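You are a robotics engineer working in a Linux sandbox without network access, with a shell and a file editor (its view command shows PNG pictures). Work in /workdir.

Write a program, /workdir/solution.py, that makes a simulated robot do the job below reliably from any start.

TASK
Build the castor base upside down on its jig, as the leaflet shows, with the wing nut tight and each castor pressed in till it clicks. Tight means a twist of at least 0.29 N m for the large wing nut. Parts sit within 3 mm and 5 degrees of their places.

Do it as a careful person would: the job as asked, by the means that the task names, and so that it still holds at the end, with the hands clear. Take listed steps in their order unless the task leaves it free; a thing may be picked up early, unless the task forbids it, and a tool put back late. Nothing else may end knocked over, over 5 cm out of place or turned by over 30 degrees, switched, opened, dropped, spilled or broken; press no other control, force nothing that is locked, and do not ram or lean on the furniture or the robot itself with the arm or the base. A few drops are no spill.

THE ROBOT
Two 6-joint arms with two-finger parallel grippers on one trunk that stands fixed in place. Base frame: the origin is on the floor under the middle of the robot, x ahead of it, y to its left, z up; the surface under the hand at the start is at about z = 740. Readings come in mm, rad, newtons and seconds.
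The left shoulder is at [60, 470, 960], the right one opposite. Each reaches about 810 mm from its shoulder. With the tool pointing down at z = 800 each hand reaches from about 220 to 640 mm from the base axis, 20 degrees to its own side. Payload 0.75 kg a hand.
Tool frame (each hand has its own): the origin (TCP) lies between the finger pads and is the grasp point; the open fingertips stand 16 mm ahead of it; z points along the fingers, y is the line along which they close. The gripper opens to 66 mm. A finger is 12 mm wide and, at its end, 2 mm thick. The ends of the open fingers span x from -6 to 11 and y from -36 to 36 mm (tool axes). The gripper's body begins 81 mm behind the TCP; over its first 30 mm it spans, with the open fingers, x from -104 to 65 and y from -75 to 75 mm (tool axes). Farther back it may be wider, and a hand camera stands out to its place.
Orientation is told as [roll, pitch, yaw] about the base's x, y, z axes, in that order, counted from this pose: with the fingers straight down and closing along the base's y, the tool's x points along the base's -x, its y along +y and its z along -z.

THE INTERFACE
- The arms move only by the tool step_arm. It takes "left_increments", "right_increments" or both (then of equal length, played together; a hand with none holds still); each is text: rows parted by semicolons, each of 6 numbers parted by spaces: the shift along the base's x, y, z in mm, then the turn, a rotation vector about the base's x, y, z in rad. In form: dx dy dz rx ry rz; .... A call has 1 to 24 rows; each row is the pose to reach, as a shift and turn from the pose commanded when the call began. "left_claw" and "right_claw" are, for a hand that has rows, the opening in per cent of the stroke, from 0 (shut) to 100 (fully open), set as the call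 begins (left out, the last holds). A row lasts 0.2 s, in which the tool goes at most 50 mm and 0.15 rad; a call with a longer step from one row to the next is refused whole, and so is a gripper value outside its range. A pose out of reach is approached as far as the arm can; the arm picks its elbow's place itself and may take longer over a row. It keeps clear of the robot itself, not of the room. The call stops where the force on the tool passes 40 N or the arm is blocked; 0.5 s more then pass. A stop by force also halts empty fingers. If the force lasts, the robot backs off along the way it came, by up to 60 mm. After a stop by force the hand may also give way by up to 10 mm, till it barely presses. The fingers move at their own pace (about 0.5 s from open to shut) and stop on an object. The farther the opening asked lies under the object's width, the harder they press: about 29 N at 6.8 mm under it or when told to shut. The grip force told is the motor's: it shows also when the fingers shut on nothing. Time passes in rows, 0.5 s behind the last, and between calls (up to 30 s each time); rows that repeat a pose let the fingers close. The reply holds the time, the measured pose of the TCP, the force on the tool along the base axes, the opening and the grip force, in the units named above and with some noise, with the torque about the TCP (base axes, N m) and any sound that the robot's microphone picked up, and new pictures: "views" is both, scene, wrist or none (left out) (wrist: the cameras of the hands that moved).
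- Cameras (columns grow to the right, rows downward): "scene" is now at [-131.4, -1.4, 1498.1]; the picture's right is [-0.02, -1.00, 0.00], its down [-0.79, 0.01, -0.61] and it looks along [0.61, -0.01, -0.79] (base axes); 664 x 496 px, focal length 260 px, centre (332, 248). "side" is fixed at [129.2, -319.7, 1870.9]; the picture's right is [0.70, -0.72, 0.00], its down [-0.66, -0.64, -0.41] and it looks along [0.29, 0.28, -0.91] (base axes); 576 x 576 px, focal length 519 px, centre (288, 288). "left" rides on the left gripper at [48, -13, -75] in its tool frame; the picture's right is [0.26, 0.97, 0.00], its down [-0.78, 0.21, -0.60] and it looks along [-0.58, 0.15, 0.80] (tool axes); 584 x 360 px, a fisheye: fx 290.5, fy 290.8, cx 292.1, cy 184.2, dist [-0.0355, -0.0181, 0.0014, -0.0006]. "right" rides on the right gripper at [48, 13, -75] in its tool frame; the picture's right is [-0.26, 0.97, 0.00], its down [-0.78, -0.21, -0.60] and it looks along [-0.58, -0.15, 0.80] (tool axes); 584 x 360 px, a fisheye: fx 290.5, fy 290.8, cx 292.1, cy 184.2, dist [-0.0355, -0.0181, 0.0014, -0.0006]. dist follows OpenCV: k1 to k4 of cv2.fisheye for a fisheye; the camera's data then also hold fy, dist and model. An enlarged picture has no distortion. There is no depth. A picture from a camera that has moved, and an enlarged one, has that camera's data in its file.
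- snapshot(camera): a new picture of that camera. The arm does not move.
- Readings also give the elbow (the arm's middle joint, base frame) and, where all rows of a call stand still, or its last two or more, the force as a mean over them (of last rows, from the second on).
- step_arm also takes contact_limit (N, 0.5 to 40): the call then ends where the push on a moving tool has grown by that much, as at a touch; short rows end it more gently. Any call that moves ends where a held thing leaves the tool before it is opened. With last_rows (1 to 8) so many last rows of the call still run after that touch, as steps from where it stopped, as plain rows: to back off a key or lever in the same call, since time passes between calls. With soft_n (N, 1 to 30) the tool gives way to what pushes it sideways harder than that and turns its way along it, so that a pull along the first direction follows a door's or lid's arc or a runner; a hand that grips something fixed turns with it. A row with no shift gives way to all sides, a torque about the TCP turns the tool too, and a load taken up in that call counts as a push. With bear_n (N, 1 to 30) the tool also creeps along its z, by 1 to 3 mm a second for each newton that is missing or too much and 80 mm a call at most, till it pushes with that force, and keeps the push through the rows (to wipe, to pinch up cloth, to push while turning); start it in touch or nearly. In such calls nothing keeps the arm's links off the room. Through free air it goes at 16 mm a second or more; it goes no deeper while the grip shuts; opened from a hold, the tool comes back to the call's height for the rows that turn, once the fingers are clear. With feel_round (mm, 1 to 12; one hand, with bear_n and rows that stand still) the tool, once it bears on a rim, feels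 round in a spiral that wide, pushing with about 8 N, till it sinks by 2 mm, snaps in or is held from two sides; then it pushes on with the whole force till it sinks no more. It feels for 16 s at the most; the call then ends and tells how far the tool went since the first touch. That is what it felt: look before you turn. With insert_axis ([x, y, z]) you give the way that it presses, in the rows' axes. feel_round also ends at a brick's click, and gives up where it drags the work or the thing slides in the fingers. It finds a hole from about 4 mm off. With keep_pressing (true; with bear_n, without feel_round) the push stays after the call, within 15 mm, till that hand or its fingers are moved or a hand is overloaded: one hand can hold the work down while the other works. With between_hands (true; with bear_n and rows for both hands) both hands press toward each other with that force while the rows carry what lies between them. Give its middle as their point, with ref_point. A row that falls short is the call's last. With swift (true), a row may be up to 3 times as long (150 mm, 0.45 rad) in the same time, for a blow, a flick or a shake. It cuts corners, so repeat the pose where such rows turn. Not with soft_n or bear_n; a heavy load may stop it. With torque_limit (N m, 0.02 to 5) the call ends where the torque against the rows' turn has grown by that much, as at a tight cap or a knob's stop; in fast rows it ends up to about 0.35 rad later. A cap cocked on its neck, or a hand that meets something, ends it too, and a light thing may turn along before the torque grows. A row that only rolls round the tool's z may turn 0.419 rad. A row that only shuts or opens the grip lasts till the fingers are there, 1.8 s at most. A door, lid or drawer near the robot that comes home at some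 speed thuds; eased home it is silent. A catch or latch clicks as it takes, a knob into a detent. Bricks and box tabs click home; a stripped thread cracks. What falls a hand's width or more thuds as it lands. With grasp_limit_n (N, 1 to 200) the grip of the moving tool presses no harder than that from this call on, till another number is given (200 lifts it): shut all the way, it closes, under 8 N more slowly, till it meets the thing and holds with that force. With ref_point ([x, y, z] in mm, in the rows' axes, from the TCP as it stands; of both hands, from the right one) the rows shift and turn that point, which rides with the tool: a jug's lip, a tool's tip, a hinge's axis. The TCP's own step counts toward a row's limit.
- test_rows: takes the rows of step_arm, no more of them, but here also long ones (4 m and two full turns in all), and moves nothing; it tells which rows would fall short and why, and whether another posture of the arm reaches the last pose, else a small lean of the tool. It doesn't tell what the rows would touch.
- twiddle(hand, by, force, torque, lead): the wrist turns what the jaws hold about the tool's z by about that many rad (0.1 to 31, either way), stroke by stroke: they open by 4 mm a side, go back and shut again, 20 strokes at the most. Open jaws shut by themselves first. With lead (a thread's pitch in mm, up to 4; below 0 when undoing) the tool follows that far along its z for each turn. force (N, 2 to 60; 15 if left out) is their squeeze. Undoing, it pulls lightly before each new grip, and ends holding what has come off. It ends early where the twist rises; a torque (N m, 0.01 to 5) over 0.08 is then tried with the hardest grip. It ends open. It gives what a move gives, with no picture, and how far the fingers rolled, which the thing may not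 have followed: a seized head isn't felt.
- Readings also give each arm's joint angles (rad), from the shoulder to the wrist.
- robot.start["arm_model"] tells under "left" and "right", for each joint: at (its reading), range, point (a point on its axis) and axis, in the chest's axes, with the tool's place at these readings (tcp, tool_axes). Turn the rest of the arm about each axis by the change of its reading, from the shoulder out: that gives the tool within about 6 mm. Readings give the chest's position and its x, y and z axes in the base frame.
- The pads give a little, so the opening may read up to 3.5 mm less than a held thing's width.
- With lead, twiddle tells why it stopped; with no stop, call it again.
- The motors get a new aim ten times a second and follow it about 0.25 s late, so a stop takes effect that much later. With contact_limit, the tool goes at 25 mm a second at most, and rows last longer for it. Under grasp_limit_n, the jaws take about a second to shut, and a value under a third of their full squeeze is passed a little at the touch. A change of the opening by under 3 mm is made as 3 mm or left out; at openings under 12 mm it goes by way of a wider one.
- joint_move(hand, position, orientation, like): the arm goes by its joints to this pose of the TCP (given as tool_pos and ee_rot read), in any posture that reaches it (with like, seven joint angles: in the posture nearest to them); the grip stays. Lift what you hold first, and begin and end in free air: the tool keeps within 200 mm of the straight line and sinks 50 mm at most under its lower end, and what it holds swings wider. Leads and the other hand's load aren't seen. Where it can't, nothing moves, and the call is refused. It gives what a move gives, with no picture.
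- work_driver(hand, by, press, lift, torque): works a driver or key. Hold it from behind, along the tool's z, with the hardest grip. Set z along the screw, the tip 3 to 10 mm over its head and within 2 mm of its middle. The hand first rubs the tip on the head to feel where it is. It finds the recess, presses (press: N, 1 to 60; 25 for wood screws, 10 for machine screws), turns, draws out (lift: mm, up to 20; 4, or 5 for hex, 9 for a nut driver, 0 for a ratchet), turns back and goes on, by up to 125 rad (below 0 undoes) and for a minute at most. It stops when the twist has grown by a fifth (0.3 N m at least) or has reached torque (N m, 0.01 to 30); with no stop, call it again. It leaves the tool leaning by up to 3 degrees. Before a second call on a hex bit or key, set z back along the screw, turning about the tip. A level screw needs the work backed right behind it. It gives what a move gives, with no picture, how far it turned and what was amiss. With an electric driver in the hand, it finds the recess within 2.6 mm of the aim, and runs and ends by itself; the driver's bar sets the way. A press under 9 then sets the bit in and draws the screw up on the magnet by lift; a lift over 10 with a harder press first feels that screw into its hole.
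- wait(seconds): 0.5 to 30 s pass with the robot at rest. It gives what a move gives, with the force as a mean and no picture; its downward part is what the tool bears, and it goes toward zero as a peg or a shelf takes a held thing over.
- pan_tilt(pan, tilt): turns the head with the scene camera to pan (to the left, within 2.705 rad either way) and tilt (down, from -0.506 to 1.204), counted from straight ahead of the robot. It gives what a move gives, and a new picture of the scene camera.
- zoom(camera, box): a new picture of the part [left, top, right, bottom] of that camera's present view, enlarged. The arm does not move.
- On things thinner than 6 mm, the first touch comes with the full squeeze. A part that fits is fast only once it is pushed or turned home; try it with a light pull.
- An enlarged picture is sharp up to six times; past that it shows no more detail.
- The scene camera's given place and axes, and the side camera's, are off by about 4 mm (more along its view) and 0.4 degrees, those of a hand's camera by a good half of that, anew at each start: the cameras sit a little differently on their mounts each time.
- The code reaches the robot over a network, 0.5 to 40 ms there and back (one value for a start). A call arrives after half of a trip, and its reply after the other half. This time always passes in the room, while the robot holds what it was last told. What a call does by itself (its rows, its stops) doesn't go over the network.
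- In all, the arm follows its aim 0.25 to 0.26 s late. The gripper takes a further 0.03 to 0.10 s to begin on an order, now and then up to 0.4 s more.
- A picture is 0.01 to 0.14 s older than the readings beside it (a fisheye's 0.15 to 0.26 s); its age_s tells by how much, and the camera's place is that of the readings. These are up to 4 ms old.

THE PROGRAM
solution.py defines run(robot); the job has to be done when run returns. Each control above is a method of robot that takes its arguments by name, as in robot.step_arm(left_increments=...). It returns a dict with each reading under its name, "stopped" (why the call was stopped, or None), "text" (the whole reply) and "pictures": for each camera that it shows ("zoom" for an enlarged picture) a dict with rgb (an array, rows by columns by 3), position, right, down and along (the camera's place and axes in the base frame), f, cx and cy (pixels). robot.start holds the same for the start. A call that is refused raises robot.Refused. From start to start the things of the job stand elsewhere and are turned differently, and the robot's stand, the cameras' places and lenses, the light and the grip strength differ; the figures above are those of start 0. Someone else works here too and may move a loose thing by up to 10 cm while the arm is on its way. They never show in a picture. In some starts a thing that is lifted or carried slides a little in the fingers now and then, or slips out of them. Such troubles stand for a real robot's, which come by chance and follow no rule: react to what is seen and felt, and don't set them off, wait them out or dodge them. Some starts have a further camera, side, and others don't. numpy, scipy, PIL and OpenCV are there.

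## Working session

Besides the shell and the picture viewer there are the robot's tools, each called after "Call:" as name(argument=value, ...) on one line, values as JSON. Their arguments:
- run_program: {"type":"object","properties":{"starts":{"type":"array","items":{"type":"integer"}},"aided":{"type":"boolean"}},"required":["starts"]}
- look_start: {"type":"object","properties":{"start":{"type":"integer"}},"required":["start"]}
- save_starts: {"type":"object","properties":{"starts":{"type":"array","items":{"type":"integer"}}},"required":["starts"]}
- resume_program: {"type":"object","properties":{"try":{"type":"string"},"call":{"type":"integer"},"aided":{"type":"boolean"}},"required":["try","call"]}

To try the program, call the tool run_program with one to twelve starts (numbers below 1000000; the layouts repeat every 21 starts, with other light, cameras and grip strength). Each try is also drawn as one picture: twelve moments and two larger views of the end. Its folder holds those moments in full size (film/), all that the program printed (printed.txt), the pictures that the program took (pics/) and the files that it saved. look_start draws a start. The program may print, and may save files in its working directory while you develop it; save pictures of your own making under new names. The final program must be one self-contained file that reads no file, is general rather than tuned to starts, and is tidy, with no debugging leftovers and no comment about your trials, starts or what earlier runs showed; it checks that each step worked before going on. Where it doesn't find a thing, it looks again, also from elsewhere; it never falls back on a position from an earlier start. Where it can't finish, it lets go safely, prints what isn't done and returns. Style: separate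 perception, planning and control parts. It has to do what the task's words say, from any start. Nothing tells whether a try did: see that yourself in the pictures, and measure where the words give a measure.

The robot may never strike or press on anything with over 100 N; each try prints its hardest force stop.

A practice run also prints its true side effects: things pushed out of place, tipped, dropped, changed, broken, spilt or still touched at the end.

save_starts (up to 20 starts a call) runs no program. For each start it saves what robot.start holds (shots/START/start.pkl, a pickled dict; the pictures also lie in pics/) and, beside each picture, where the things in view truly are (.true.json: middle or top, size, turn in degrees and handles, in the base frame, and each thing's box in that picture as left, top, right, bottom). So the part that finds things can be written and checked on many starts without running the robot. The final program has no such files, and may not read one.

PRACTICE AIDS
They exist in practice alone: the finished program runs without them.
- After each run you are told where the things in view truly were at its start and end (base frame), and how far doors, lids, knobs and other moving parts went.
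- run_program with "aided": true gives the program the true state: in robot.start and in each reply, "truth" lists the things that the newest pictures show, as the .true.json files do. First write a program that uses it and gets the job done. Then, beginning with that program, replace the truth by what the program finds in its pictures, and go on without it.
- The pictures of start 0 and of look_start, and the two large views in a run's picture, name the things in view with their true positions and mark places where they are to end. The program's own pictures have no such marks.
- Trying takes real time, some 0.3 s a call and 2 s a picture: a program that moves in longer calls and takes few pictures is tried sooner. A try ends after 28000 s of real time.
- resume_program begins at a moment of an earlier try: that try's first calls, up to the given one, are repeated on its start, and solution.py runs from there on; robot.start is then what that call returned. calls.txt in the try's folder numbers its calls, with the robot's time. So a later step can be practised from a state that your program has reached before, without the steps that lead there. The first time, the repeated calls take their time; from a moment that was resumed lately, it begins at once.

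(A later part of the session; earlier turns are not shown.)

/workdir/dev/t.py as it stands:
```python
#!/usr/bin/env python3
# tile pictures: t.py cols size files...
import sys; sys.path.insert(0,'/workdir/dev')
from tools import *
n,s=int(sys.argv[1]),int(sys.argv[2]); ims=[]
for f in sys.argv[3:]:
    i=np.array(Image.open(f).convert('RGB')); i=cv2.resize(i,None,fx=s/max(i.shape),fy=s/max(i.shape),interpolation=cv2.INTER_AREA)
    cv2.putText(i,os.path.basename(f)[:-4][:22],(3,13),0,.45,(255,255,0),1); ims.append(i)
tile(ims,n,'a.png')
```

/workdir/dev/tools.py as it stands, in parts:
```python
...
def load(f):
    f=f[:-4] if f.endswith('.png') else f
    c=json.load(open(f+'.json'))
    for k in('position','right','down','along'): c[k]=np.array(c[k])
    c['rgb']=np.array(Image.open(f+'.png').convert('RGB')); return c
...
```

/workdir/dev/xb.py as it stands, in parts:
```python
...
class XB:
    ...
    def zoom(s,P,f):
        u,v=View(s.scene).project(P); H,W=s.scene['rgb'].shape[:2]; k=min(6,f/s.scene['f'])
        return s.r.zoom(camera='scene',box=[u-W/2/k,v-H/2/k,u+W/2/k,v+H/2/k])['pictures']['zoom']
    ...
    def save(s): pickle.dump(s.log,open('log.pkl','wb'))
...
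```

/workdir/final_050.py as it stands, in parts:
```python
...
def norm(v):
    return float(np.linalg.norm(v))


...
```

```bash
cd /workdir && cat src/33_plan.py
```

```text
@dataclasses.dataclass
class Move:
    """Taking a loose part: to its seat, or to a staging place if there is one."""

    cost: float
    arm: "Arm"
    body: Body
    onward: np.ndarray          # for each grip, the cost of going on with it
    staging: "Staging" = None


class Staging:
    """The free places where a part may be put down, and the cost of going on from each."""

    PENALTY = 4.0               # for each time that a part is put down and taken again

    def __init__(self, scene, arms, body, finish):
        """finish has, for each arm, the cost of seating the part with each grip."""
        space, grips = Space(scene, [body]), GRIPS[body.shape]
        self.poses, self.costs = self.places(scene, space, arms, body)
        rates = {arm: grips.rate(space, arm.chain, self.poses) for arm in arms}
        self.onward = {arm: np.full(len(grips.poses), NEVER) for arm in arms}
        self.values = self.costs
        for _ in range(2 if len(self.poses) else 0):
            self.values = self.costs + self.PENALTY + np.min([
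                (rates[arm] + grips.costs + np.minimum(finish[arm], self.onward[arm])).min(1)
                for arm in arms], 0)
            self.onward = {arm: (rates[arm] + self.values[:, None]).min(0) for arm in arms}

    @staticmethod
    def places(scene, space, arms, body):
        """Some poses of the part on the bare work top, and what each costs for lack of room."""
        shape, grid = body.shape, Relief.grid()
        free = Relief.within(scene.top, 25) & (space.relief.height < TABLE + 1)
        room = cv2.distanceTransform(free.astype(np.uint8), cv2.DIST_L2, 5) * Relief.CELL
        spots = []
        for arm in arms:
            reach = np.linalg.norm((grid - arm.chain.shoulder)[..., :2], axis=-1)
            merit = np.minimum(room, shape.radius + 60) - 0.25 * np.maximum(abs(reach - 410) - 70, 0)
            merit[(room < min(shape.radius, 30) + 8) | (reach > 680)] = -np.inf
            for _ in range(4):
                if np.isfinite(merit.max()):
                    spots.append(grid[np.unravel_index(merit.argmax(), merit.shape)])
                    merit[np.linalg.norm(grid - spots[-1], axis=-1) < 70] = -np.inf
        rests = resting(shape, [*STAGING_UPS[shape], body.pose[2, :3]], 18)
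        extra = np.where(np.arange(len(rests)) < len(rests) - 18, 0.0, 3.0)
        poses = (shift(np.reshape(spots, (-1, 1, 3))) @ rests).reshape(-1, 4, 4)
        poses[:, :2, 3] -= (poses[:, :3, :3] @ shape.middle)[:, :2]
        least = room[Relief.cells(apply(poses, shape.cloud))].min(1)
        costs = np.tile(extra, len(spots)) + np.maximum(45 - least, 0) / 25
        return poses[least > 8], costs[least > 8]

    def best(self, space, arm, load):
        """Some places for a part as it is held, the best first. A round part may lie on any side."""
        spin = wrap(math.pi - 2 * heading(load.held[1])) / 2 if load.shape in (WASHER, BUSH) else 0
        poses = self.poses @ turn(EZ, spin)
        costs = space.rate(arm.chain, poses @ inverse(load.held), load.opening, load.width, arm.mass)
        costs += np.minimum(self.values, self.costs + 30)
        return [poses[k] for k in costs.argsort()[:8] if costs[k] < NEVER]


STAGING_UPS = {     # a washer is let go aslant, to keep the fingertips off the work top, and drops flat
    LEG: [EZ], DISC: [EZ], WASHER: [(0.8, 0, 1), (-0.8, 0, 1)], NUT: [EZ], BUSH: [EZ, (1, 0, 0.2)], CASTOR: [EY, -EY]}


class Planner:
    """Chooses the part, the arm, the grip and the seat, and how to turn the hub for them."""

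    STEP = 6 * DEG              # of the hub's turns

    def __init__(self, scene, arms):
        self.scene, self.arms = scene, arms
        self.sectors = {}
        self.tried = []         # the tool's pose at each grip that has not led to a seat
        self.hints = []         # where parts were last seen that have gone from there

    def seats(self, shape, moving=()):
        """The slot and the pose of each way in which a part may go into a vacant seat."""
        spins, slots = FITTINGS[shape].spins, self.scene.vacant(shape, moving)
        pairs = list(itertools.product(slots, turn(EZ, np.arange(spins) * 2 * math.pi / spins)))
        return ([slot for slot, _ in pairs],
                np.array([self.scene.hub.pose @ seat_pose(shape, slot) @ spin for slot, spin in pairs]))

    def seating_costs(self, space, arm, shape, seats):
        """The cost of each seat (rows) with each grip."""
        grips, poses = GRIPS[shape], raised(seats, max(FITTINGS[shape].end, 0))
        return grips.seating + grips.rate(space, arm.chain, poses, np.isfinite(grips.seating))

    def seat_for(self, arm, load):
        """The best slot and pose for a part as it is held, or None."""
        space, (slots, seats) = Space(self.scene), self.seats(load.shape)
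        tools = raised(seats, max(FITTINGS[load.shape].end, 0)) @ inverse(load.held)
        costs = space.rate(arm.chain, tools, load.opening, load.width, arm.mass)
        costs += 0.05 * abs(arm.chain.solve(tools) - arm.q).max(1)
        return (slots[costs.argmin()], seats[costs.argmin()]) if np.isfinite(costs).any() else None

    def taking_costs(self, body, arms, without=()):
        """For each arm, the cost of each grip on a loose part."""
        space, grips = Space(self.scene, [body, *without]), GRIPS[body.shape]
        costs, tools = grips.costs.astype(float), body.pose @ grips.poses
        for tool in self.tried:
            relative = inverse(tool) @ tools
            costs += 1.5 * ((np.linalg.norm(relative[:, :3, 3], axis=1) < 12) & (np.trace(relative, 0, 1, 2) > 3.85))
        return {arm: costs + grips.rate(space, arm.chain, body.pose[None])[0] for arm in arms}

    def grip_for(self, move, nearness):
        """The number of the best grip for a move, or None; nearness favours the present posture."""
        arm = move.arm
        costs = self.taking_costs(move.body, [arm])[arm] + move.onward
        looks = arm.chain.solve(look_pose(move.body.pose @ GRIPS[move.body.shape].poses))
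        costs += nearness * np.linalg.norm(looks - arm.q, axis=1)
        return costs.argmin() if np.isfinite(costs).any() else None

    def fitting_move(self, bodies):
        """The best next move toward seating one of some loose parts of a kind, or None."""
        shape, space = bodies[0].shape, Space(self.scene)
        seats = self.seats(shape, bodies)[1]
        finish = {arm: self.seating_costs(space, arm, shape, seats).min(0) for arm in self.arms}
        taking = {body: self.taking_costs(body, self.arms) for body in bodies if not self.scene.lying_on(body)}
        moves = [Move((costs[arm] + finish[arm]).min(), arm, body, finish[arm])
                 for body, costs in taking.items() for arm in self.arms]
        for body in sorted(taking, key=lambda body: min(costs.min() for costs in taking[body].values())):
            if not any(move.cost < Staging.PENALTY + 2 or move.staging for move in moves):
                moves += self.staging_moves(body, finish)
        return min((move for move in moves if move.cost < NEVER), key=lambda move: move.cost, default=None)

    def staging(self, body, finish=None):
        return Staging(self.scene, self.arms, body, finish or dict.fromkeys(self.arms, GRIPS[body.shape].seating))

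    def staging_moves(self, body, finish=None):
        staging, taking = self.staging(body, finish), self.taking_costs(body, self.arms)
        moves = [Move((taking[arm] + staging.onward[arm]).min(), arm, body, staging.onward[arm], staging)
                 for arm in self.arms]
        return [move for move in moves if move.cost < NEVER]

    def clearing_move(self, body):
        """The best move that puts a part down elsewhere, where it is easy to take again; or None."""
        moves = [] if self.scene.lying_on(body) else self.staging_moves(body)
        return min(moves, key=lambda move: move.cost, default=None)

    def freeing_move(self, bodies):
        """A move that takes away what lies on one of some parts or keeps the fingers off it."""
        for body in bodies:
            near = [other for other in self.scene.loose if other is not body
                    and norm(other.centre - body.centre) < other.shape.radius + body.shape.radius + 40]
            gains = {other: min(costs.min() for costs in self.taking_costs(body, self.arms, [other]).values())
                     for other in near}
            for other in self.scene.lying_on(body) or sorted(near, key=gains.get):
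                if move := self.clearing_move(other):
                    return move
        return None

    def freeing_turn(self, bodies):
        """One of some parts, and the turn of the hub that takes the legs out of the way to it; or None."""
        scene, options = self.scene, []
        for angle in np.array([18, -18, 36, -36]) * DEG:
            if self.push(angle):
                scene.turn_hub(angle)
                options += [(min(costs.min() for costs in self.taking_costs(body, self.arms).values()) + abs(angle),
                             body, angle) for body in bodies]
                scene.turn_hub(-angle)
        options = [option for option in options if option[0] < NEVER]
        return min(options, key=lambda option: option[0])[1:] if options else None

    def search_points(self):
        """The places to look at closely for a part that is missing, the likeliest first."""
        yield from self.hints[::-1][:2]
        places = [self.scene.centre + (x, y, 0) for y in range(-520, 521, 173) for x in (-170, 20, 190)]
        inside = Relief.within(self.scene.top, 0) & (self.scene.tall < TABLE + 100)
        last = self.hints[-1] if self.hints else self.scene.centre
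        places = [place for place in places if inside[Relief.cells(place)]]
        yield from sorted(places, key=lambda place: norm(place - last))

    def sector(self, arm, shape):
        """An arm's strain at a seat, for each STEP of the seat's direction from the hub."""
        if (arm, shape) not in self.sectors:
            grips, fitting = GRIPS[shape], FITTINGS[shape]
            good = grips.seating < 0.5
            spins = turn(EZ, np.arange(0, fitting.spins, 2) * 2 * math.pi / fitting.spins)
            tools = seat_pose(shape, 0) @ spins[:, None] @ grips.poses[good]
            costs = grips.seating[good] + 1 + tools[..., 2, 2]
            self.sectors[arm, shape] = np.array([
                (costs + arm.chain.strain(arm.chain.solve(shift(self.scene.centre) @ turn(EZ, angle) @ tools))).min()
                for angle in np.arange(0, 2 * math.pi - 0.01, self.STEP)])
        return self.sectors[arm, shape]

    def hub_turn(self, bodies):
        """How far to turn the hub so that vacant seats for these parts come within easy reach."""
        shape, scene = bodies[0].shape, self.scene
        if FITTINGS[shape].count == 1 or len(scene.empty(LEG)) == FITTINGS[LEG].count:
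            return 0.0
        arm = min(self.arms, key=lambda arm: min(norm(body.centre - arm.chain.shoulder) for body in bodies))
        sector = self.sector(arm, shape)
        turns = np.arange(-30, 31) * self.STEP
        angles = heading(scene.hub.pose[:, 0]) + turns[:, None] + np.array(scene.vacant(shape, bodies)) * 72 * DEG
        excess = np.interp(angles, np.arange(len(sector)) * self.STEP, np.minimum(sector - sector.min(), 9),
                           period=2 * math.pi)
        if excess[turns == 0].min() < 1.0:
            return 0.0
        merit = (np.clip(1.6 - excess, 0, None) * (excess < 0.8)).sum(1) - 0.25 * abs(turns)
        merit -= 0.08 * abs(wrap(scene.turned + turns))
        for way in (1, -1):
            push = self.push(way * math.pi)
            merit -= np.where(turns * way > (abs(push.angle) if push else 0), 0.7 if push else NEVER, 0)
        return turns[merit.argmax()]

    def push(self, angle):
        """The fingertip's push on a leg that turns the hub by as much of an angle as it can; or None."""
        scene, way = self.scene, np.sign(angle)
        turns = turn(EZ, np.linspace(0, angle, 2 + int(abs(angle) / self.STEP)))
        pushes = []
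        for arm, (shape, slot), radius, tilt, roll in itertools.product(
                self.arms, scene.fitted, (165, 120), (0, 15, 30), (0, math.pi)):
            if shape is LEG:
                axes = rot(EY * tilt * DEG) @ DOWN @ rot(EZ * roll)
                flank = 18.03 - (radius - 59.5) * 0.0406 + 4.5 + (165 - radius) * 0.03
                tool = turn(EZ, slot * 72 * DEG) @ frame(axes, [radius, -way * flank, 36] - axes @ TIP)
                path = scene.hub.pose @ turns @ tool
                start = shift(scene.hub.pose[:3, :3] @ rot(EZ * slot * 72 * DEG) @ EY * -way * 17) @ path[0]
                q = arm.chain.solve(np.r_[[raised(start, 80)], path])
                jumps = abs(np.diff(q, axis=0)).max(1) > 0.7
                costs = np.maximum.accumulate(np.where(jumps, NEVER, arm.chain.strain(q[1:])))
                count = (costs < 2.5).sum() * arm.chain.allows(q[0])
                if count >= min(4, len(turns)):
                    done = angle * (count - 1) / (len(turns) - 1)
                    pushes.append(Push(costs[count - 1] * 0.1 + (165 - radius) / 200 - abs(done),
                                       arm, slot, done, start, path[:count]))
        space, bare = Space(scene), Space(scene, assembly=False)
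        for push in sorted(pushes, key=lambda push: push.cost):
            points = hand_points(push.arm.chain, 0)
            if (space.crowding(push.start[None], points)[0] < 1
                    and space.crowding(push.path[:1], points[points[:, 2] < -12])[0] < 3
                    and bare.crowding(push.path, points).max() < 3):
                return push
        return None

    def fork(self):
        """The arm and the least tilt with which it reaches the nut at ease."""
        for tilt in np.arange(8, 40) * DEG:
            for arm in self.arms:
                fork = Fork(arm, self.scene.centre, tilt)
                q = arm.chain.solve(np.array([fork.pose(STUD_TOP), fork.pose(STUD_TOP + 40)]))
                if q[0, 2] > 0.7 and arm.chain.allows(q).all():
                    return fork
        return None

    def brace(self, fork):
        """The other arm, a slot and a grip on its leg's end, well clear of the fork; or None."""
        arm = next(arm for arm in self.arms if arm is not fork.arm)
        swept = apply(fork.pose(STUD_TOP + 10) @ turn(EZ, np.arange(18) * 20 * DEG), hand_points(fork.arm.chain, 66))
        tree, points, options = KDTree(swept.reshape(-1, 3)), hand_points(arm.chain, 60), []
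        grips = Grips(fan((SOCKET - 2, 0, 22), spokes((-20, 0, 20)), -EZ, range(-40, 41, 8), 33.9, 26))
        for slot in range(FITTINGS[LEG].count):
            leg = self.scene.hub.pose @ seat_pose(LEG, slot)
            costs = grips.rate(Space(self.scene, assembly=False), arm.chain, leg[None])[0]
            for cost, grip in zip(costs, grips.poses):
                if cost < NEVER and (gap := tree.query(apply(leg @ grip, points))[0].min()) > 20:
                    options.append((cost + max(70 - gap, 0) / 15, slot, grip))
        return (arm, *min(options, key=lambda option: option[0])[1:]) if options else None


@dataclasses.dataclass
class Push:
    """Turning the hub by an angle, with shut fingers on the side of the leg in a slot."""

    cost: float
    arm: "Arm"
    slot: int
    angle: float
    start: np.ndarray           # the tool's pose a little off the leg
    path: np.ndarray

    def lack(self, centre):
        """The angle about the hub by which the fingertips are short of the path's end."""
        return wrap(heading(apply(self.path[-1], TIP) - centre) - heading(apply(self.arm.pose, TIP) - centre))


@dataclasses.dataclass
class Fork:
    """An arm that turns the nut with its fingers astride it, by rolling its tilted hand."""

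    arm: "Arm"
    centre: np.ndarray
    tilt: float

    def pose(self, height):
        """The tool's pose, unrolled, with the fingertips about this high over the work top."""
        away = heading(self.centre - self.arm.chain.shoulder)
        axes = rot(EZ * away) @ rot(-EY * self.tilt) @ DOWN
        return frame(axes, self.centre + (height + 5) * EZ - axes[:, 2] * (TIP[2] - 5 / math.cos(self.tilt)))

    def roll_for(self, nut):
        """The roll to start a stroke from: with the fingers square to the wings."""
        rolls = np.arange(-2.9, 0.3, 0.02)
        closing = (self.pose(0) @ turn(EZ, rolls))[:, :3, 1]
        return rolls[abs(closing @ nut[:3, 0]).argmin()]
```

```bash
cd /workdir && python3 - <<'E'
import glob,os,re
calls=[l.split() for l in open('runs/051_start110/calls.txt')]
zs=[int(c[0]) for c in calls if c[3] in('zoom','pan_tilt')]
ps=sorted({int(os.path.basename(f).split('_')[0]) for f in glob.glob('runs/051_start110/pics/*.png')}-{0})
print(len(zs),len(ps))
prev=0
for z,p in zip(zs,ps):
    if p-z!=prev: print('offset',p-z,'at call',z,'pic',p); prev=p-z
print(list(zip(zs,ps))[-32:])
E
```

```text
241 241
offset 1 at call 5 pic 6
offset 2 at call 21 pic 23
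offset 3 at call 25 pic 28
offset 4 at call 29 pic 33
offset 5 at call 35 pic 40
offset 6 at call 39 pic 45
offset 7 at call 43 pic 50
offset 8 at call 46 pic 54
offset 9 at call 61 pic 70
offset 11 at call 70 pic 81
offset 12 at call 78 pic 90
offset 13 at call 85 pic 98
offset 15 at call 94 pic 109
offset 16 at call 98 pic 114
offset 17 at call 108 pic 125
offset 18 at call 112 pic 130
offset 19 at call 124 pic 143
offset 20 at call 131 pic 151
offset 22 at call 142 pic 164
offset 23 at call 148 pic 171
offset 24 at call 153 pic 177
offset 26 at call 178 pic 204
offset 27 at call 196 pic 223
offset 28 at call 208 pic 236
offset 29 at call 214 pic 243
offset 30 at call 226 pic 256
offset 31 at call 236 pic 267
offset 32 at call 252 pic 284
offset 33 at call 258 pic 291
offset 34 at call 269 pic 303
offset 35 at call 279 pic 314
offset 36 at call 296 pic 332
offset 37 at call 319 pic 356
offset 38 at call 338 pic 376
offset 39 at call 352 pic 391
offset 40 at call 377 pic 417
offset 41 at call 399 pic 440
offset 42 at call 425 pic 467
offset 43 at call 456 pic 499
offset 44 at call 470 pic 514
offset 45 at call 492 pic 537
offset 46 at call 514 pic 560
offset 47 at call 543 pic 590
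offset 48 at call 566 pic 614
offset 49 at call 615 pic 664
offset 50 at call 649 pic 699
offset 51 at call 690 pic 741
offset 52 at call 720 pic 772
offset 53 at call 762 pic 815
offset 54 at call 808 pic 862
offset 55 at call 842 pic 897
offset 56 at call 882 pic 938
offset 57 at call 928 pic 985
offset 58 at call 964 pic 1022
offset 59 at call 1035 pic 1094
[(973, 1031), (981, 1039), (984, 1042), (986, 1044), (992, 1050), (995, 1053), (996, 1054), (997, 1055), (998, 1056), (999, 1057), (1000, 1058), (1001, 1059), (1002, 1060), (1003, 1061), (1004, 1062), (1005, 1063), (1006, 1064), (1019, 1077), (1035, 1094), (1036, 1095), (1037, 1096), (1038, 1097), (1039, 1098), (1040, 1099), (1041, 1100), (1042, 1101), (1043, 1102), (1044, 1103), (1045, 1104), (1046, 1105), (1058, 1117), (1072, 1131)]
```

View /workdir/viz/a.png

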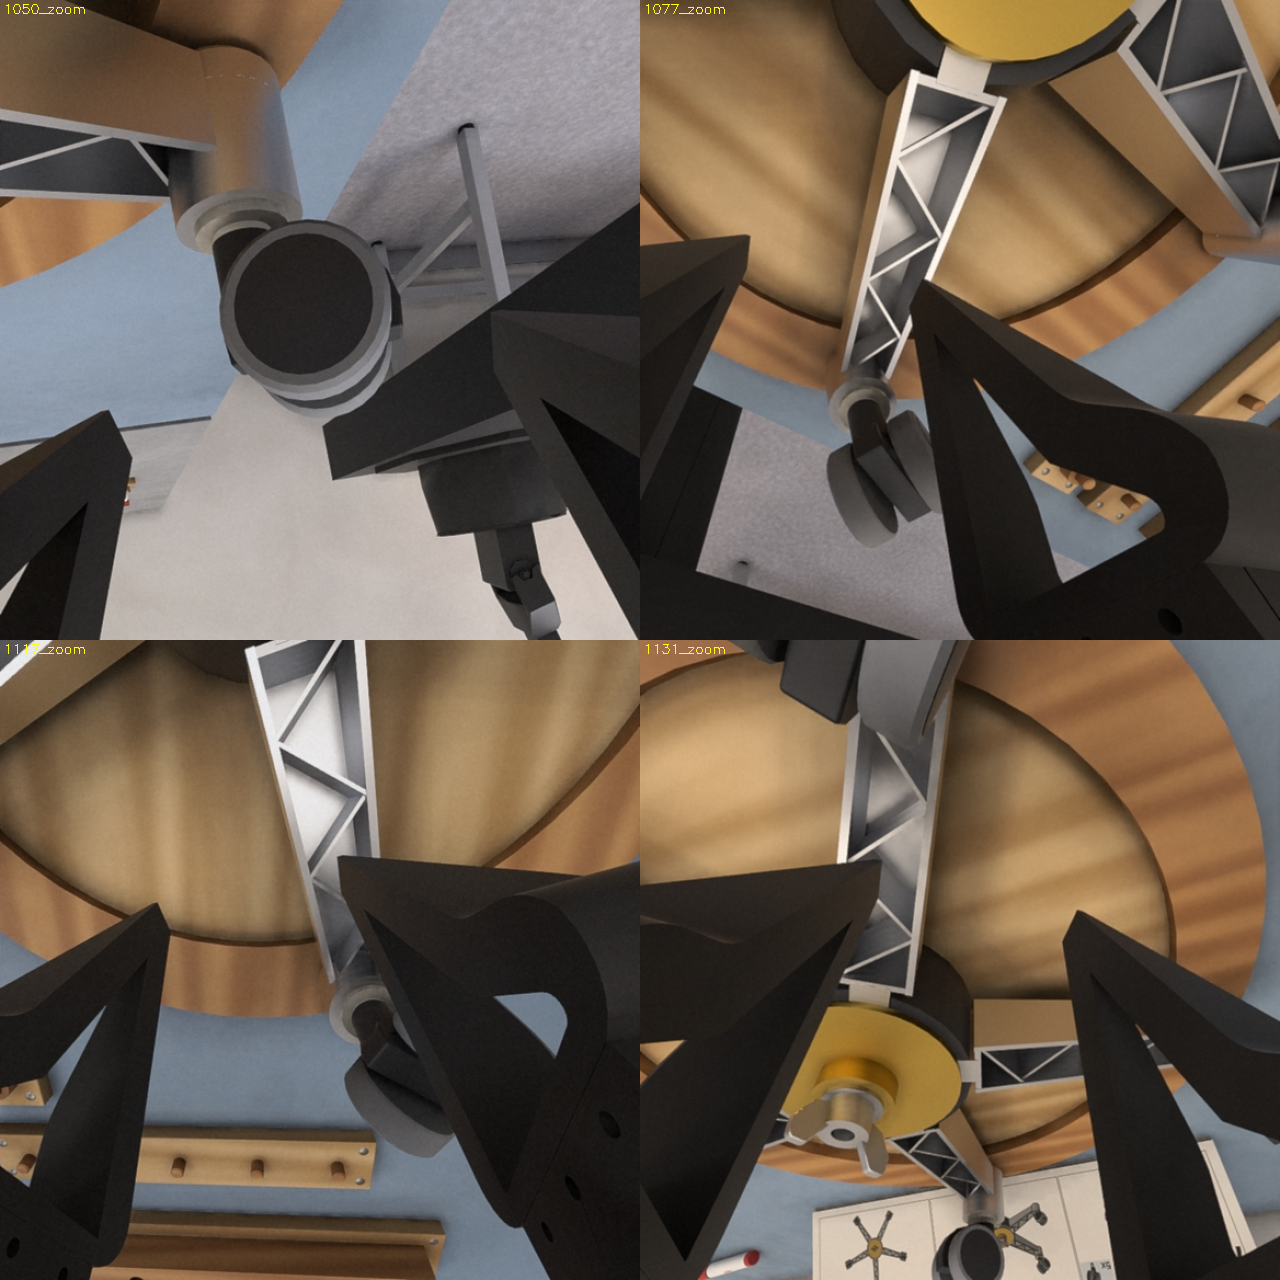

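```bash
cd /workdir && cat > solution.py <<'E'
def run(robot):
    s = robot.start
    print(s["text"])
    for k in s:
        if k not in ("pictures", "arm_model", "text"):
            print(k, s[k])
    robot.snapshot(camera="right")
    robot.snapshot(camera="scene")
    robot.zoom(camera="scene", box=[270, 130, 450, 280])
    try:
        robot.snapshot(camera="side")
        robot.zoom(camera="side", box=[150, 120, 400, 370])
    except robot.Refused as r:
        print(r)
E
```

```text
(no output)
```

Call:
resume_program(try="051_start110", call=1028)

```text
start 110: the program ran to its end; ended at 1195 s after 5 calls; force stops 1, the hardest at 43 N; side effects: none; picture: runs/052_start110/film.png
truly, at the start (base frame, mm): stool leg middle [348.0, 243.0, 760.0], turned -99.0 degrees; castor bush middle [356.0, -135.0, 752.0], turned -81.0 degrees; stool leg middle [433.0, 397.0, 760.0], turned 85.0 degrees; castor bush middle [315.0, -353.0, 752.0], turned 121.0 degrees; stool leg middle [508.0, 337.0, 760.0], turned 84.0 degrees; castor bush middle [712.0, -389.0, 752.0], turned -27.0 degrees; stool leg middle [709.0, 304.0, 760.0], turned 98.0 degrees; castor bush middle [310.0, -206.0, 752.0], turned -169.0 degrees; stool leg middle [617.0, 354.0, 760.0], turned -86.0 degrees; castor bush middle [472.0, -330.0, 764.0], turned 97.0 degrees; clamp disc middle [764.0, -290.0, 748.0], turned 16.0 degrees; clamp washer middle [380.0, -250.0, 763.0], turned -90.0 degrees; stool castor middle [643.0, -243.0, 761.0], turned 4.0 degrees; stool castor middle [322.0, -445.0, 761.0], turned 145.0 degrees; stool castor middle [629.0, -486.0, 761.0], turned 84.0 degrees; stool castor middle [435.0, -489.0, 761.0], turned -73.0 degrees
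truly, at the end (base frame, mm): stool leg middle [647.0, -61.0, 782.0], turned -38.0 degrees; castor bush middle [355.0, 28.0, 790.0], turned -129.0 degrees; stool leg middle [654.0, 82.0, 782.0], turned 33.0 degrees; stool leg middle [521.0, 135.0, 782.0], turned 103.0 degrees; castor bush middle [714.0, 120.0, 790.0], turned -113.0 degrees; stool leg middle [428.0, 24.0, 782.0], turned 176.0 degrees; castor bush middle [703.0, -105.0, 790.0], turned -68.0 degrees; stool leg middle [507.0, -99.0, 782.0], turned -110.0 degrees; castor bush middle [482.0, -167.0, 790.0], turned 130.0 degrees; clamp disc middle [551.0, 15.0, 810.0], turned 109.0 degrees; clamp washer middle [551.0, 15.0, 819.0], turned 145.0 degrees; stool castor middle [488.0, -180.0, 810.0], turned -65.0 degrees; stool castor middle [690.0, -107.0, 810.0], turned -174.0 degrees; stool castor middle [369.0, 31.0, 810.0], turned 12.0 degrees; stool castor middle [718.0, 134.0, 810.0], turned 78.0 degrees; stool castor middle [504.0, 191.0, 810.0], turned -94.0 degrees
t: 1194.6
left_tool_pos: [325.3, 552.1, 1080.7]
left_ee_rot: [0.016, 0.009, 0.337]
left_ft_force: [-1.0, -0.2, -2.1]
left_torque: [0.07, -0.14, -0.05]
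left_grip_width: 50.1
left_finger_force: 0.0
left_joint angles: [-0.291, -0.262, 0.0, 1.782, -0.014, 1.632, 0.044]
left_elbow: [41.1, 463.9, 1265.1]
right_tool_pos: [464.5, -63.9, 792.5]
right_ee_rot: [0.089, -0.274, 1.358]
right_ft_force: [5.2, 3.7, -0.5]
right_torque: [-0.13, -0.01, 0.06]
right_grip_width: 0.0
right_finger_force: 0.1
right_joint angles: [0.707, 0.862, 0.0, 1.141, 0.283, 0.991, -0.803]
right_elbow: [263.0, -297.0, 1110.1]
right joints allow a turn about the tool's z of: [3.84, -2.269]
chest position: [0.2, 0.2, 960.1]
chest axes: [[1.0, 0.0, 0.0], [0.0, 1.0, -0.0001], [0.0, 0.0001, 1.0]]
head pan, tilt: [0.0, 0.85]
stops so far: 1, the hardest at 43 N
stopped in row 13 (right hand): the force on the tool passed its limit at 43 N (the readings are from after the stop); the commanded pose is now the measured one
stopped stopped in row 13 (right hand): the force on the tool passed its limit at 43 N (the readings are from after the stop); the commanded pose is now the measured one
t 1194.6
left_tool_pos [325.3, 552.1, 1080.7]
left_ee_rot [0.016, 0.009, 0.337]
left_ft_force [-1.0, -0.2, -2.1]
left_torque [0.07, -0.14, -0.05]
left_grip_width 50.1
left_finger_force 0.0
left_joint angles [-0.291, -0.262, 0.0, 1.782, -0.014, 1.632, 0.044]
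left_elbow [41.1, 463.9, 1265.1]
right_tool_pos [464.5, -63.9, 792.5]
right_ee_rot [0.089, -0.274, 1.358]
right_ft_force [5.2, 3.7, -0.5]
right_torque [-0.13, -0.01, 0.06]
right_grip_width 0.0
right_finger_force 0.1
right_joint angles [0.707, 0.862, 0.0, 1.141, 0.283, 0.991, -0.803]
right_elbow [263.0, -297.0, 1110.1]
right joints allow a turn about the tool's z of [3.84, -2.269]
chest position [0.2, 0.2, 960.1]
chest axes [[1.0, 0.0, 0.0], [0.0, 1.0, -0.0001], [0.0, 0.0001, 1.0]]
head pan, tilt [0.0, 0.85]
stops so far 1, the hardest at 43 N
stopped in row 13 (right hand) the force on the tool passed its limit at 43 N (the readings are from after the stop); the commanded pose is now the measured one
```

```bash
cd /workdir && cp final_050.py solution.py && ls runs/052_start110/pics | grep png | sort -n | tail -8 && P=runs/052_start110/pics && python3 dev/t.py 2 640 $(ls $P/*.png | sort -t/ -k4 -n | tail -5 | grep -v "_side.png")
```

```text
1089_right.png
1090_scene.png
1091_zoom.png
1092_side.png
1093_zoom.png
```

View /workdir/viz/a.png

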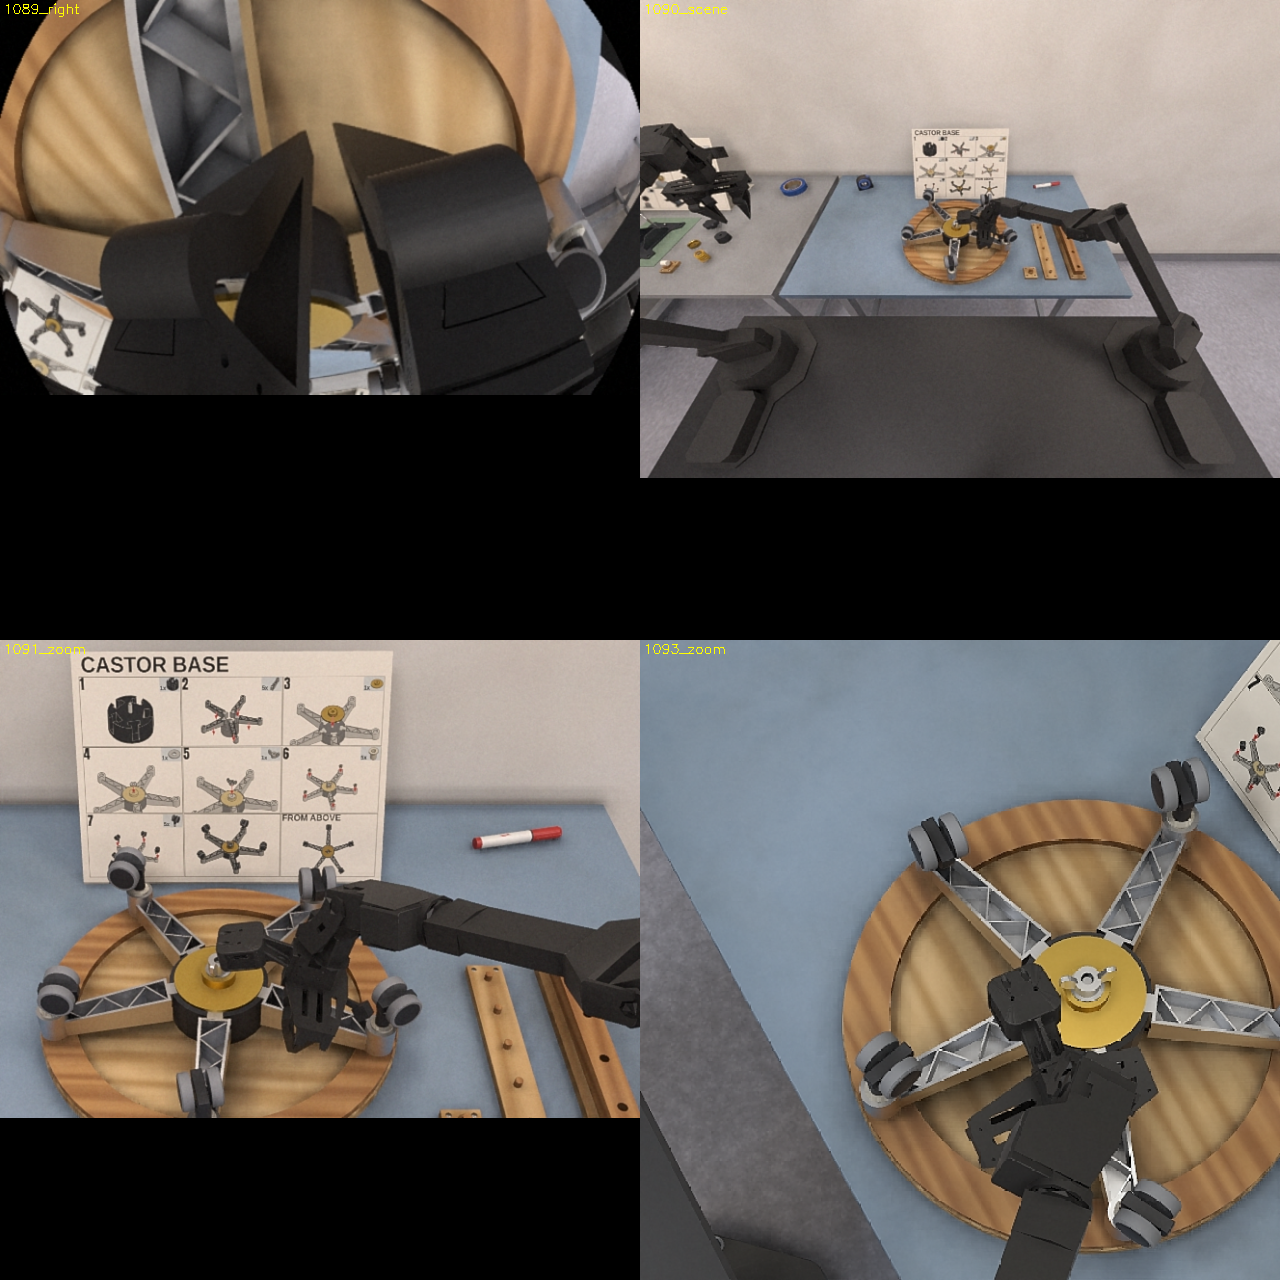

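```bash
cd /workdir && cat src/*.py | cmp - solution.py && cmp solution.py runs/051_start110/solution.py && echo same
```

```text
same
```

Call:
run_program(starts=[113,114,115,116])

```text
start 113: the program ran to its end; ended at 1286 s after 1127 calls; force stops 0; side effects: none; picture: runs/053_start113/film.png
truly, at the start (base frame, mm): stool leg middle [368.0, 424.0, 760.0], turned 91.0 degrees; castor bush middle [591.0, -69.0, 764.0], turned -170.0 degrees; stool leg middle [435.0, 363.0, 760.0], turned -89.0 degrees; castor bush middle [546.0, -245.0, 752.0], turned -54.0 degrees; stool leg middle [695.0, 318.0, 760.0], turned 84.0 degrees; castor bush middle [640.0, -356.0, 752.0], turned 157.0 degrees; stool leg middle [504.0, 389.0, 760.0], turned 89.0 degrees; castor bush middle [585.0, -488.0, 752.0], turned -104.0 degrees; stool leg middle [626.0, 299.0, 760.0], turned 91.0 degrees; castor bush middle [425.0, -467.0, 752.0], turned 93.0 degrees; clamp disc middle [657.0, -200.0, 748.0], turned -164.0 degrees; clamp washer middle [330.0, -250.0, 763.0], turned -90.0 degrees; stool castor middle [342.0, -481.0, 761.0], turned -143.0 degrees; stool castor middle [466.0, -372.0, 761.0], turned -115.0 degrees; stool castor middle [305.0, -301.0, 761.0], turned -125.0 degrees; stool castor middle [638.0, -486.0, 761.0], turned 134.0 degrees
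truly, at the end (base frame, mm): stool leg middle [622.0, 6.0, 782.0], turned -5.0 degrees; castor bush middle [694.0, -1.0, 790.0], turned 147.0 degrees; stool leg middle [546.0, 128.0, 782.0], turned 67.0 degrees; castor bush middle [575.0, 195.0, 790.0], turned 157.0 degrees; stool leg middle [396.0, -50.0, 782.0], turned -149.0 degrees; castor bush middle [546.0, -175.0, 790.0], turned -17.0 degrees; stool leg middle [403.0, 90.0, 782.0], turned 142.0 degrees; castor bush middle [346.0, 135.0, 790.0], turned 140.0 degrees; stool leg middle [529.0, -105.0, 782.0], turned -77.0 degrees; castor bush middle [333.0, -87.0, 790.0], turned 4.0 degrees; clamp disc middle [499.0, 14.0, 810.0], turned 2.0 degrees; clamp washer middle [499.0, 15.0, 819.0], turned -44.0 degrees; stool castor middle [553.0, -163.0, 810.0], turned 56.0 degrees; stool castor middle [347.0, -91.0, 810.0], turned -15.0 degrees; stool castor middle [583.0, 206.0, 810.0], turned 52.0 degrees; stool castor middle [685.0, 10.0, 810.0], turned 129.0 degrees
Trying again: the wing nut is not to be seen on the stud.
The castor base is built.

start 114: the program ran to its end; ended at 1196 s after 1046 calls; force stops 0; side effects: none; picture: runs/053_start114/film.png
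truly, at the start (base frame, mm): stool leg middle [314.0, 380.0, 760.0], turned 90.0 degrees; castor bush middle [475.0, -374.0, 752.0], turned -79.0 degrees; stool leg middle [369.0, 406.0, 760.0], turned 92.0 degrees; castor bush middle [346.0, -3.0, 764.0], turned -86.0 degrees; stool leg middle [440.0, 428.0, 760.0], turned 89.0 degrees; castor bush middle [471.0, -290.0, 752.0], turned -77.0 degrees; stool leg middle [403.0, 227.0, 760.0], turned -161.0 degrees; castor bush middle [272.0, -194.0, 752.0], turned 104.0 degrees; stool leg middle [625.0, 239.0, 760.0], turned 125.0 degrees; castor bush middle [690.0, -364.0, 752.0], turned -136.0 degrees; clamp disc middle [663.0, -196.0, 748.0], turned -1.0 degrees; clamp washer middle [330.0, -250.0, 763.0], turned -90.0 degrees; stool castor middle [366.0, -194.0, 761.0], turned -144.0 degrees; stool castor middle [288.0, -360.0, 761.0], turned -172.0 degrees; stool castor middle [564.0, -521.0, 761.0], turned -116.0 degrees; stool castor middle [653.0, -452.0, 761.0], turned 26.0 degrees
truly, at the end (base frame, mm): stool leg middle [623.0, 10.0, 782.0], turned -4.0 degrees; castor bush middle [695.0, 5.0, 790.0], turned 26.0 degrees; stool leg middle [545.0, 131.0, 782.0], turned 68.0 degrees; castor bush middle [337.0, -89.0, 790.0], turned 32.0 degrees; stool leg middle [405.0, 93.0, 782.0], turned 140.0 degrees; castor bush middle [559.0, -170.0, 790.0], turned 26.0 degrees; stool leg middle [398.0, -51.0, 782.0], turned -148.0 degrees; castor bush middle [572.0, 198.0, 790.0], turned -78.0 degrees; stool leg middle [537.0, -101.0, 782.0], turned -72.0 degrees; castor bush middle [350.0, 140.0, 790.0], turned 83.0 degrees; clamp disc middle [501.0, 17.0, 810.0], turned 53.0 degrees; clamp washer middle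 [500.0, 16.0, 819.0], turned 148.0 degrees; stool castor middle [351.0, 125.0, 810.0], turned -86.0 degrees; stool castor middle [572.0, -176.0, 810.0], turned -26.0 degrees; stool castor middle [569.0, 212.0, 810.0], turned 99.0 degrees; stool castor middle [337.0, -104.0, 810.0], turned -88.0 degrees
Trying again: a move of the left arm is out of reach.
The castor base is built.

start 115: the program ran to its end; ended at 1142 s after 1022 calls; force stops 0; side effects: none; picture: runs/053_start115/film.png
truly, at the start (base frame, mm): stool leg middle [331.0, 325.0, 760.0], turned 130.0 degrees; castor bush middle [448.0, -584.0, 752.0], turned -101.0 degrees; stool leg middle [320.0, 123.0, 760.0], turned -109.0 degrees; castor bush middle [457.0, -304.0, 752.0], turned 174.0 degrees; stool leg middle [441.0, 268.0, 760.0], turned 87.0 degrees; castor bush middle [312.0, -286.0, 752.0], turned 173.0 degrees; stool leg middle [537.0, 275.0, 760.0], turned 64.0 degrees; castor bush middle [653.0, -498.0, 752.0], turned -38.0 degrees; stool leg middle [719.0, 234.0, 760.0], turned 36.0 degrees; castor bush middle [749.0, -429.0, 752.0], turned 73.0 degrees; clamp disc middle [647.0, -321.0, 748.0], turned -177.0 degrees; clamp washer middle [330.0, -350.0, 763.0], turned -90.0 degrees; stool castor middle [373.0, -580.0, 761.0], turned -140.0 degrees; stool castor middle [690.0, -435.0, 761.0], turned -30.0 degrees; stool castor middle [518.0, -347.0, 761.0], turned -32.0 degrees; stool castor middle [593.0, -477.0, 761.0], turned -120.0 degrees
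truly, at the end (base frame, mm): stool leg middle [623.0, -90.0, 782.0], turned -4.0 degrees; castor bush middle [696.0, -95.0, 790.0], turned 8.0 degrees; stool leg middle [405.0, -7.0, 782.0], turned 140.0 degrees; castor bush middle [560.0, -269.0, 790.0], turned 48.0 degrees; stool leg middle [537.0, -201.0, 782.0], turned -72.0 degrees; castor bush middle [336.0, -189.0, 790.0], turned 43.0 degrees; stool leg middle [545.0, 31.0, 782.0], turned 68.0 degrees; castor bush middle [572.0, 98.0, 790.0], turned 68.0 degrees; stool leg middle [398.0, -151.0, 782.0], turned -148.0 degrees; castor bush middle [350.0, 40.0, 790.0], turned 79.0 degrees; clamp disc middle [500.0, -83.0, 810.0], turned -46.0 degrees; clamp washer middle [501.0, -84.0, 819.0], turned -77.0 degrees; stool castor middle [570.0, 84.0, 810.0], turned -96.0 degrees; stool castor middle [349.0, 53.0, 810.0], turned 94.0 degrees; stool castor middle [350.0, -186.0, 810.0], turned 16.0 degrees; stool castor middle [689.0, -82.0, 810.0], turned 115.0 degrees
Trying again: no way was found to take the leg.
The castor base is built.

start 116: the program ran to its end; ended at 1228 s after 1083 calls; force stops 0; side effects: none; picture: runs/053_start116/film.png
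truly, at the start (base frame, mm): stool leg middle [402.0, 80.0, 760.0], turned -168.0 degrees; castor bush middle [492.0, -608.0, 752.0], turned -152.0 degrees; stool leg middle [341.0, 278.0, 760.0], turned 128.0 degrees; castor bush middle [663.0, -288.0, 752.0], turned -48.0 degrees; stool leg middle [449.0, 232.0, 760.0], turned 91.0 degrees; castor bush middle [351.0, -170.0, 764.0], turned 88.0 degrees; stool leg middle [543.0, 238.0, 760.0], turned 91.0 degrees; castor bush middle [513.0, -664.0, 752.0], turned -106.0 degrees; stool leg middle [702.0, 269.0, 760.0], turned 114.0 degrees; castor bush middle [503.0, -268.0, 764.0], turned 165.0 degrees; clamp disc middle [729.0, -463.0, 748.0], turned 77.0 degrees; clamp washer middle [330.0, -400.0, 763.0], turned -90.0 degrees; stool castor middle [407.0, -401.0, 761.0], turned 40.0 degrees; stool castor middle [550.0, -431.0, 761.0], turned 124.0 degrees; stool castor middle [614.0, -491.0, 761.0], turned 139.0 degrees; stool castor middle [744.0, -412.0, 751.0], turned 95.0 degrees
truly, at the end (base frame, mm): stool leg middle [534.0, -253.0, 782.0], turned -75.0 degrees; castor bush middle [553.0, -323.0, 790.0], turned -19.0 degrees; stool leg middle [624.0, -140.0, 782.0], turned -3.0 degrees; castor bush middle [696.0, -144.0, 790.0], turned -63.0 degrees; stool leg middle [544.0, -20.0, 782.0], turned 69.0 degrees; castor bush middle [349.0, -13.0, 790.0], turned -141.0 degrees; stool leg middle [405.0, -58.0, 782.0], turned 141.0 degrees; castor bush middle [343.0, -250.0, 790.0], turned 130.0 degrees; stool leg middle [402.0, -207.0, 782.0], turned -143.0 degrees; castor bush middle [570.0, 48.0, 790.0], turned -81.0 degrees; clamp disc middle [501.0, -134.0, 810.0], turned 161.0 degrees; clamp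 washer middle [501.0, -134.0, 819.0], turned 134.0 degrees; stool castor middle [565.0, -316.0, 810.0], turned 28.0 degrees; stool castor middle [557.0, 53.0, 810.0], turned 160.0 degrees; stool castor middle [340.0, -24.0, 810.0], turned -127.0 degrees; stool castor middle [358.0, -249.0, 810.0], turned 5.0 degrees
Trying again: the left arm stopped: stopped in row 12 (left hand): the held thing left the tool; the commanded pose is now the measured one.
The castor base is built.
```

```bash
cd /workdir && cmp solution.py final_050.py && cmp solution.py runs/053_start116/solution.py && echo same
for r in 050_start107 050_start108 051_start109 051_start110 051_start111 051_start112 053_start113 053_start114 053_start115 053_start116; do echo "$r: $(cat runs/$r/printed.txt | cut -c1-120 | tr '\n' '|')"; done
python3 - <<'E'
import glob,os,json
import numpy as np, cv2
from PIL import Image
runs="050_start107 050_start108 051_start109 051_start110 051_start111 051_start112 053_start113 053_start114 053_start115 053_start116".split()
hubs={107:None,108:None,109:(550,-33),110:(550,15),111:(500,16),112:(501,-84),113:(499,14),114:(501,17),115:(500,-83),116:(501,-134)}
tiles=[]
for r in runs:
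    fs=sorted(glob.glob(f'runs/{r}/pics/*_zoom.json'),key=lambda f:int(os.path.basename(f).split('_')[0]))
    head=[f for f in fs if json.load(open(f))['position'][2]>1400]
    last=[head[-1]]
    for f in head[-2::-1]:
        if int(os.path.basename(last[-1]).split('_')[0])-int(os.path.basename(f).split('_')[0])==1: last.append(f)
        else: break
    d0=json.load(open(last[0])); C=np.array(d0['position'],float)
    h=hubs[int(r[-3:])] or (520,-40)
    al=np.array([*h,795.])-C; al/=np.linalg.norm(al); ri=np.cross(al,[0,0,1]); ri/=np.linalg.norm(ri); dn=np.cross(al,ri)
    W,H,F=640,420,1050
    u,v=np.meshgrid(np.arange(W)-W/2,np.arange(H)-H/2); rays=u[...,None]*ri+v[...,None]*dn+F*al
    out=np.zeros((H,W,3),np.uint8)
    for f in last:
        d=json.load(open(f)); im=np.array(Image.open(f[:-5]+'.png').convert('RGB'))
        z=rays@np.array(d['along']); x=(rays@np.array(d['right']))/z*d['f']+d['cx']; y=(rays@np.array(d['down']))/z*d['f']+d['cy']
        ok=(x>0)&(y>0)&(x<im.shape[1]-1)&(y<im.shape[0]-1)
        out[ok]=cv2.remap(im,x.astype('f4'),y.astype('f4'),cv2.INTER_LINEAR)[ok]
    cv2.putText(out,r,(5,18),0,.6,(255,255,0),2); tiles.append(out)
for name,ts in(('end_a',tiles[:6]),('end_b',tiles[6:])):
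    Image.fromarray(np.vstack([np.hstack(ts[i:i+2]) for i in range(0,len(ts),2)])).save(f'viz/{name}.png')
E
```

```text
same
050_start107: The castor base is built.|
050_start108: The castor base is built.|
051_start109: Trying again: the fingers did not close on the bush as planned.|The castor base is built.|
051_start110: Trying again: the right arm stopped: stopped in row 13 (right hand): the force on the tool passed its limit at 43 N (the|The castor base is built.|
051_start111: The castor base is built.|
051_start112: The castor base is built.|
053_start113: Trying again: the wing nut is not to be seen on the stud.|The castor base is built.|
053_start114: Trying again: a move of the left arm is out of reach.|The castor base is built.|
053_start115: Trying again: no way was found to take the leg.|The castor base is built.|
053_start116: Trying again: the left arm stopped: stopped in row 12 (left hand): the held thing left the tool; the commanded pose is n|The castor base is built.|
```

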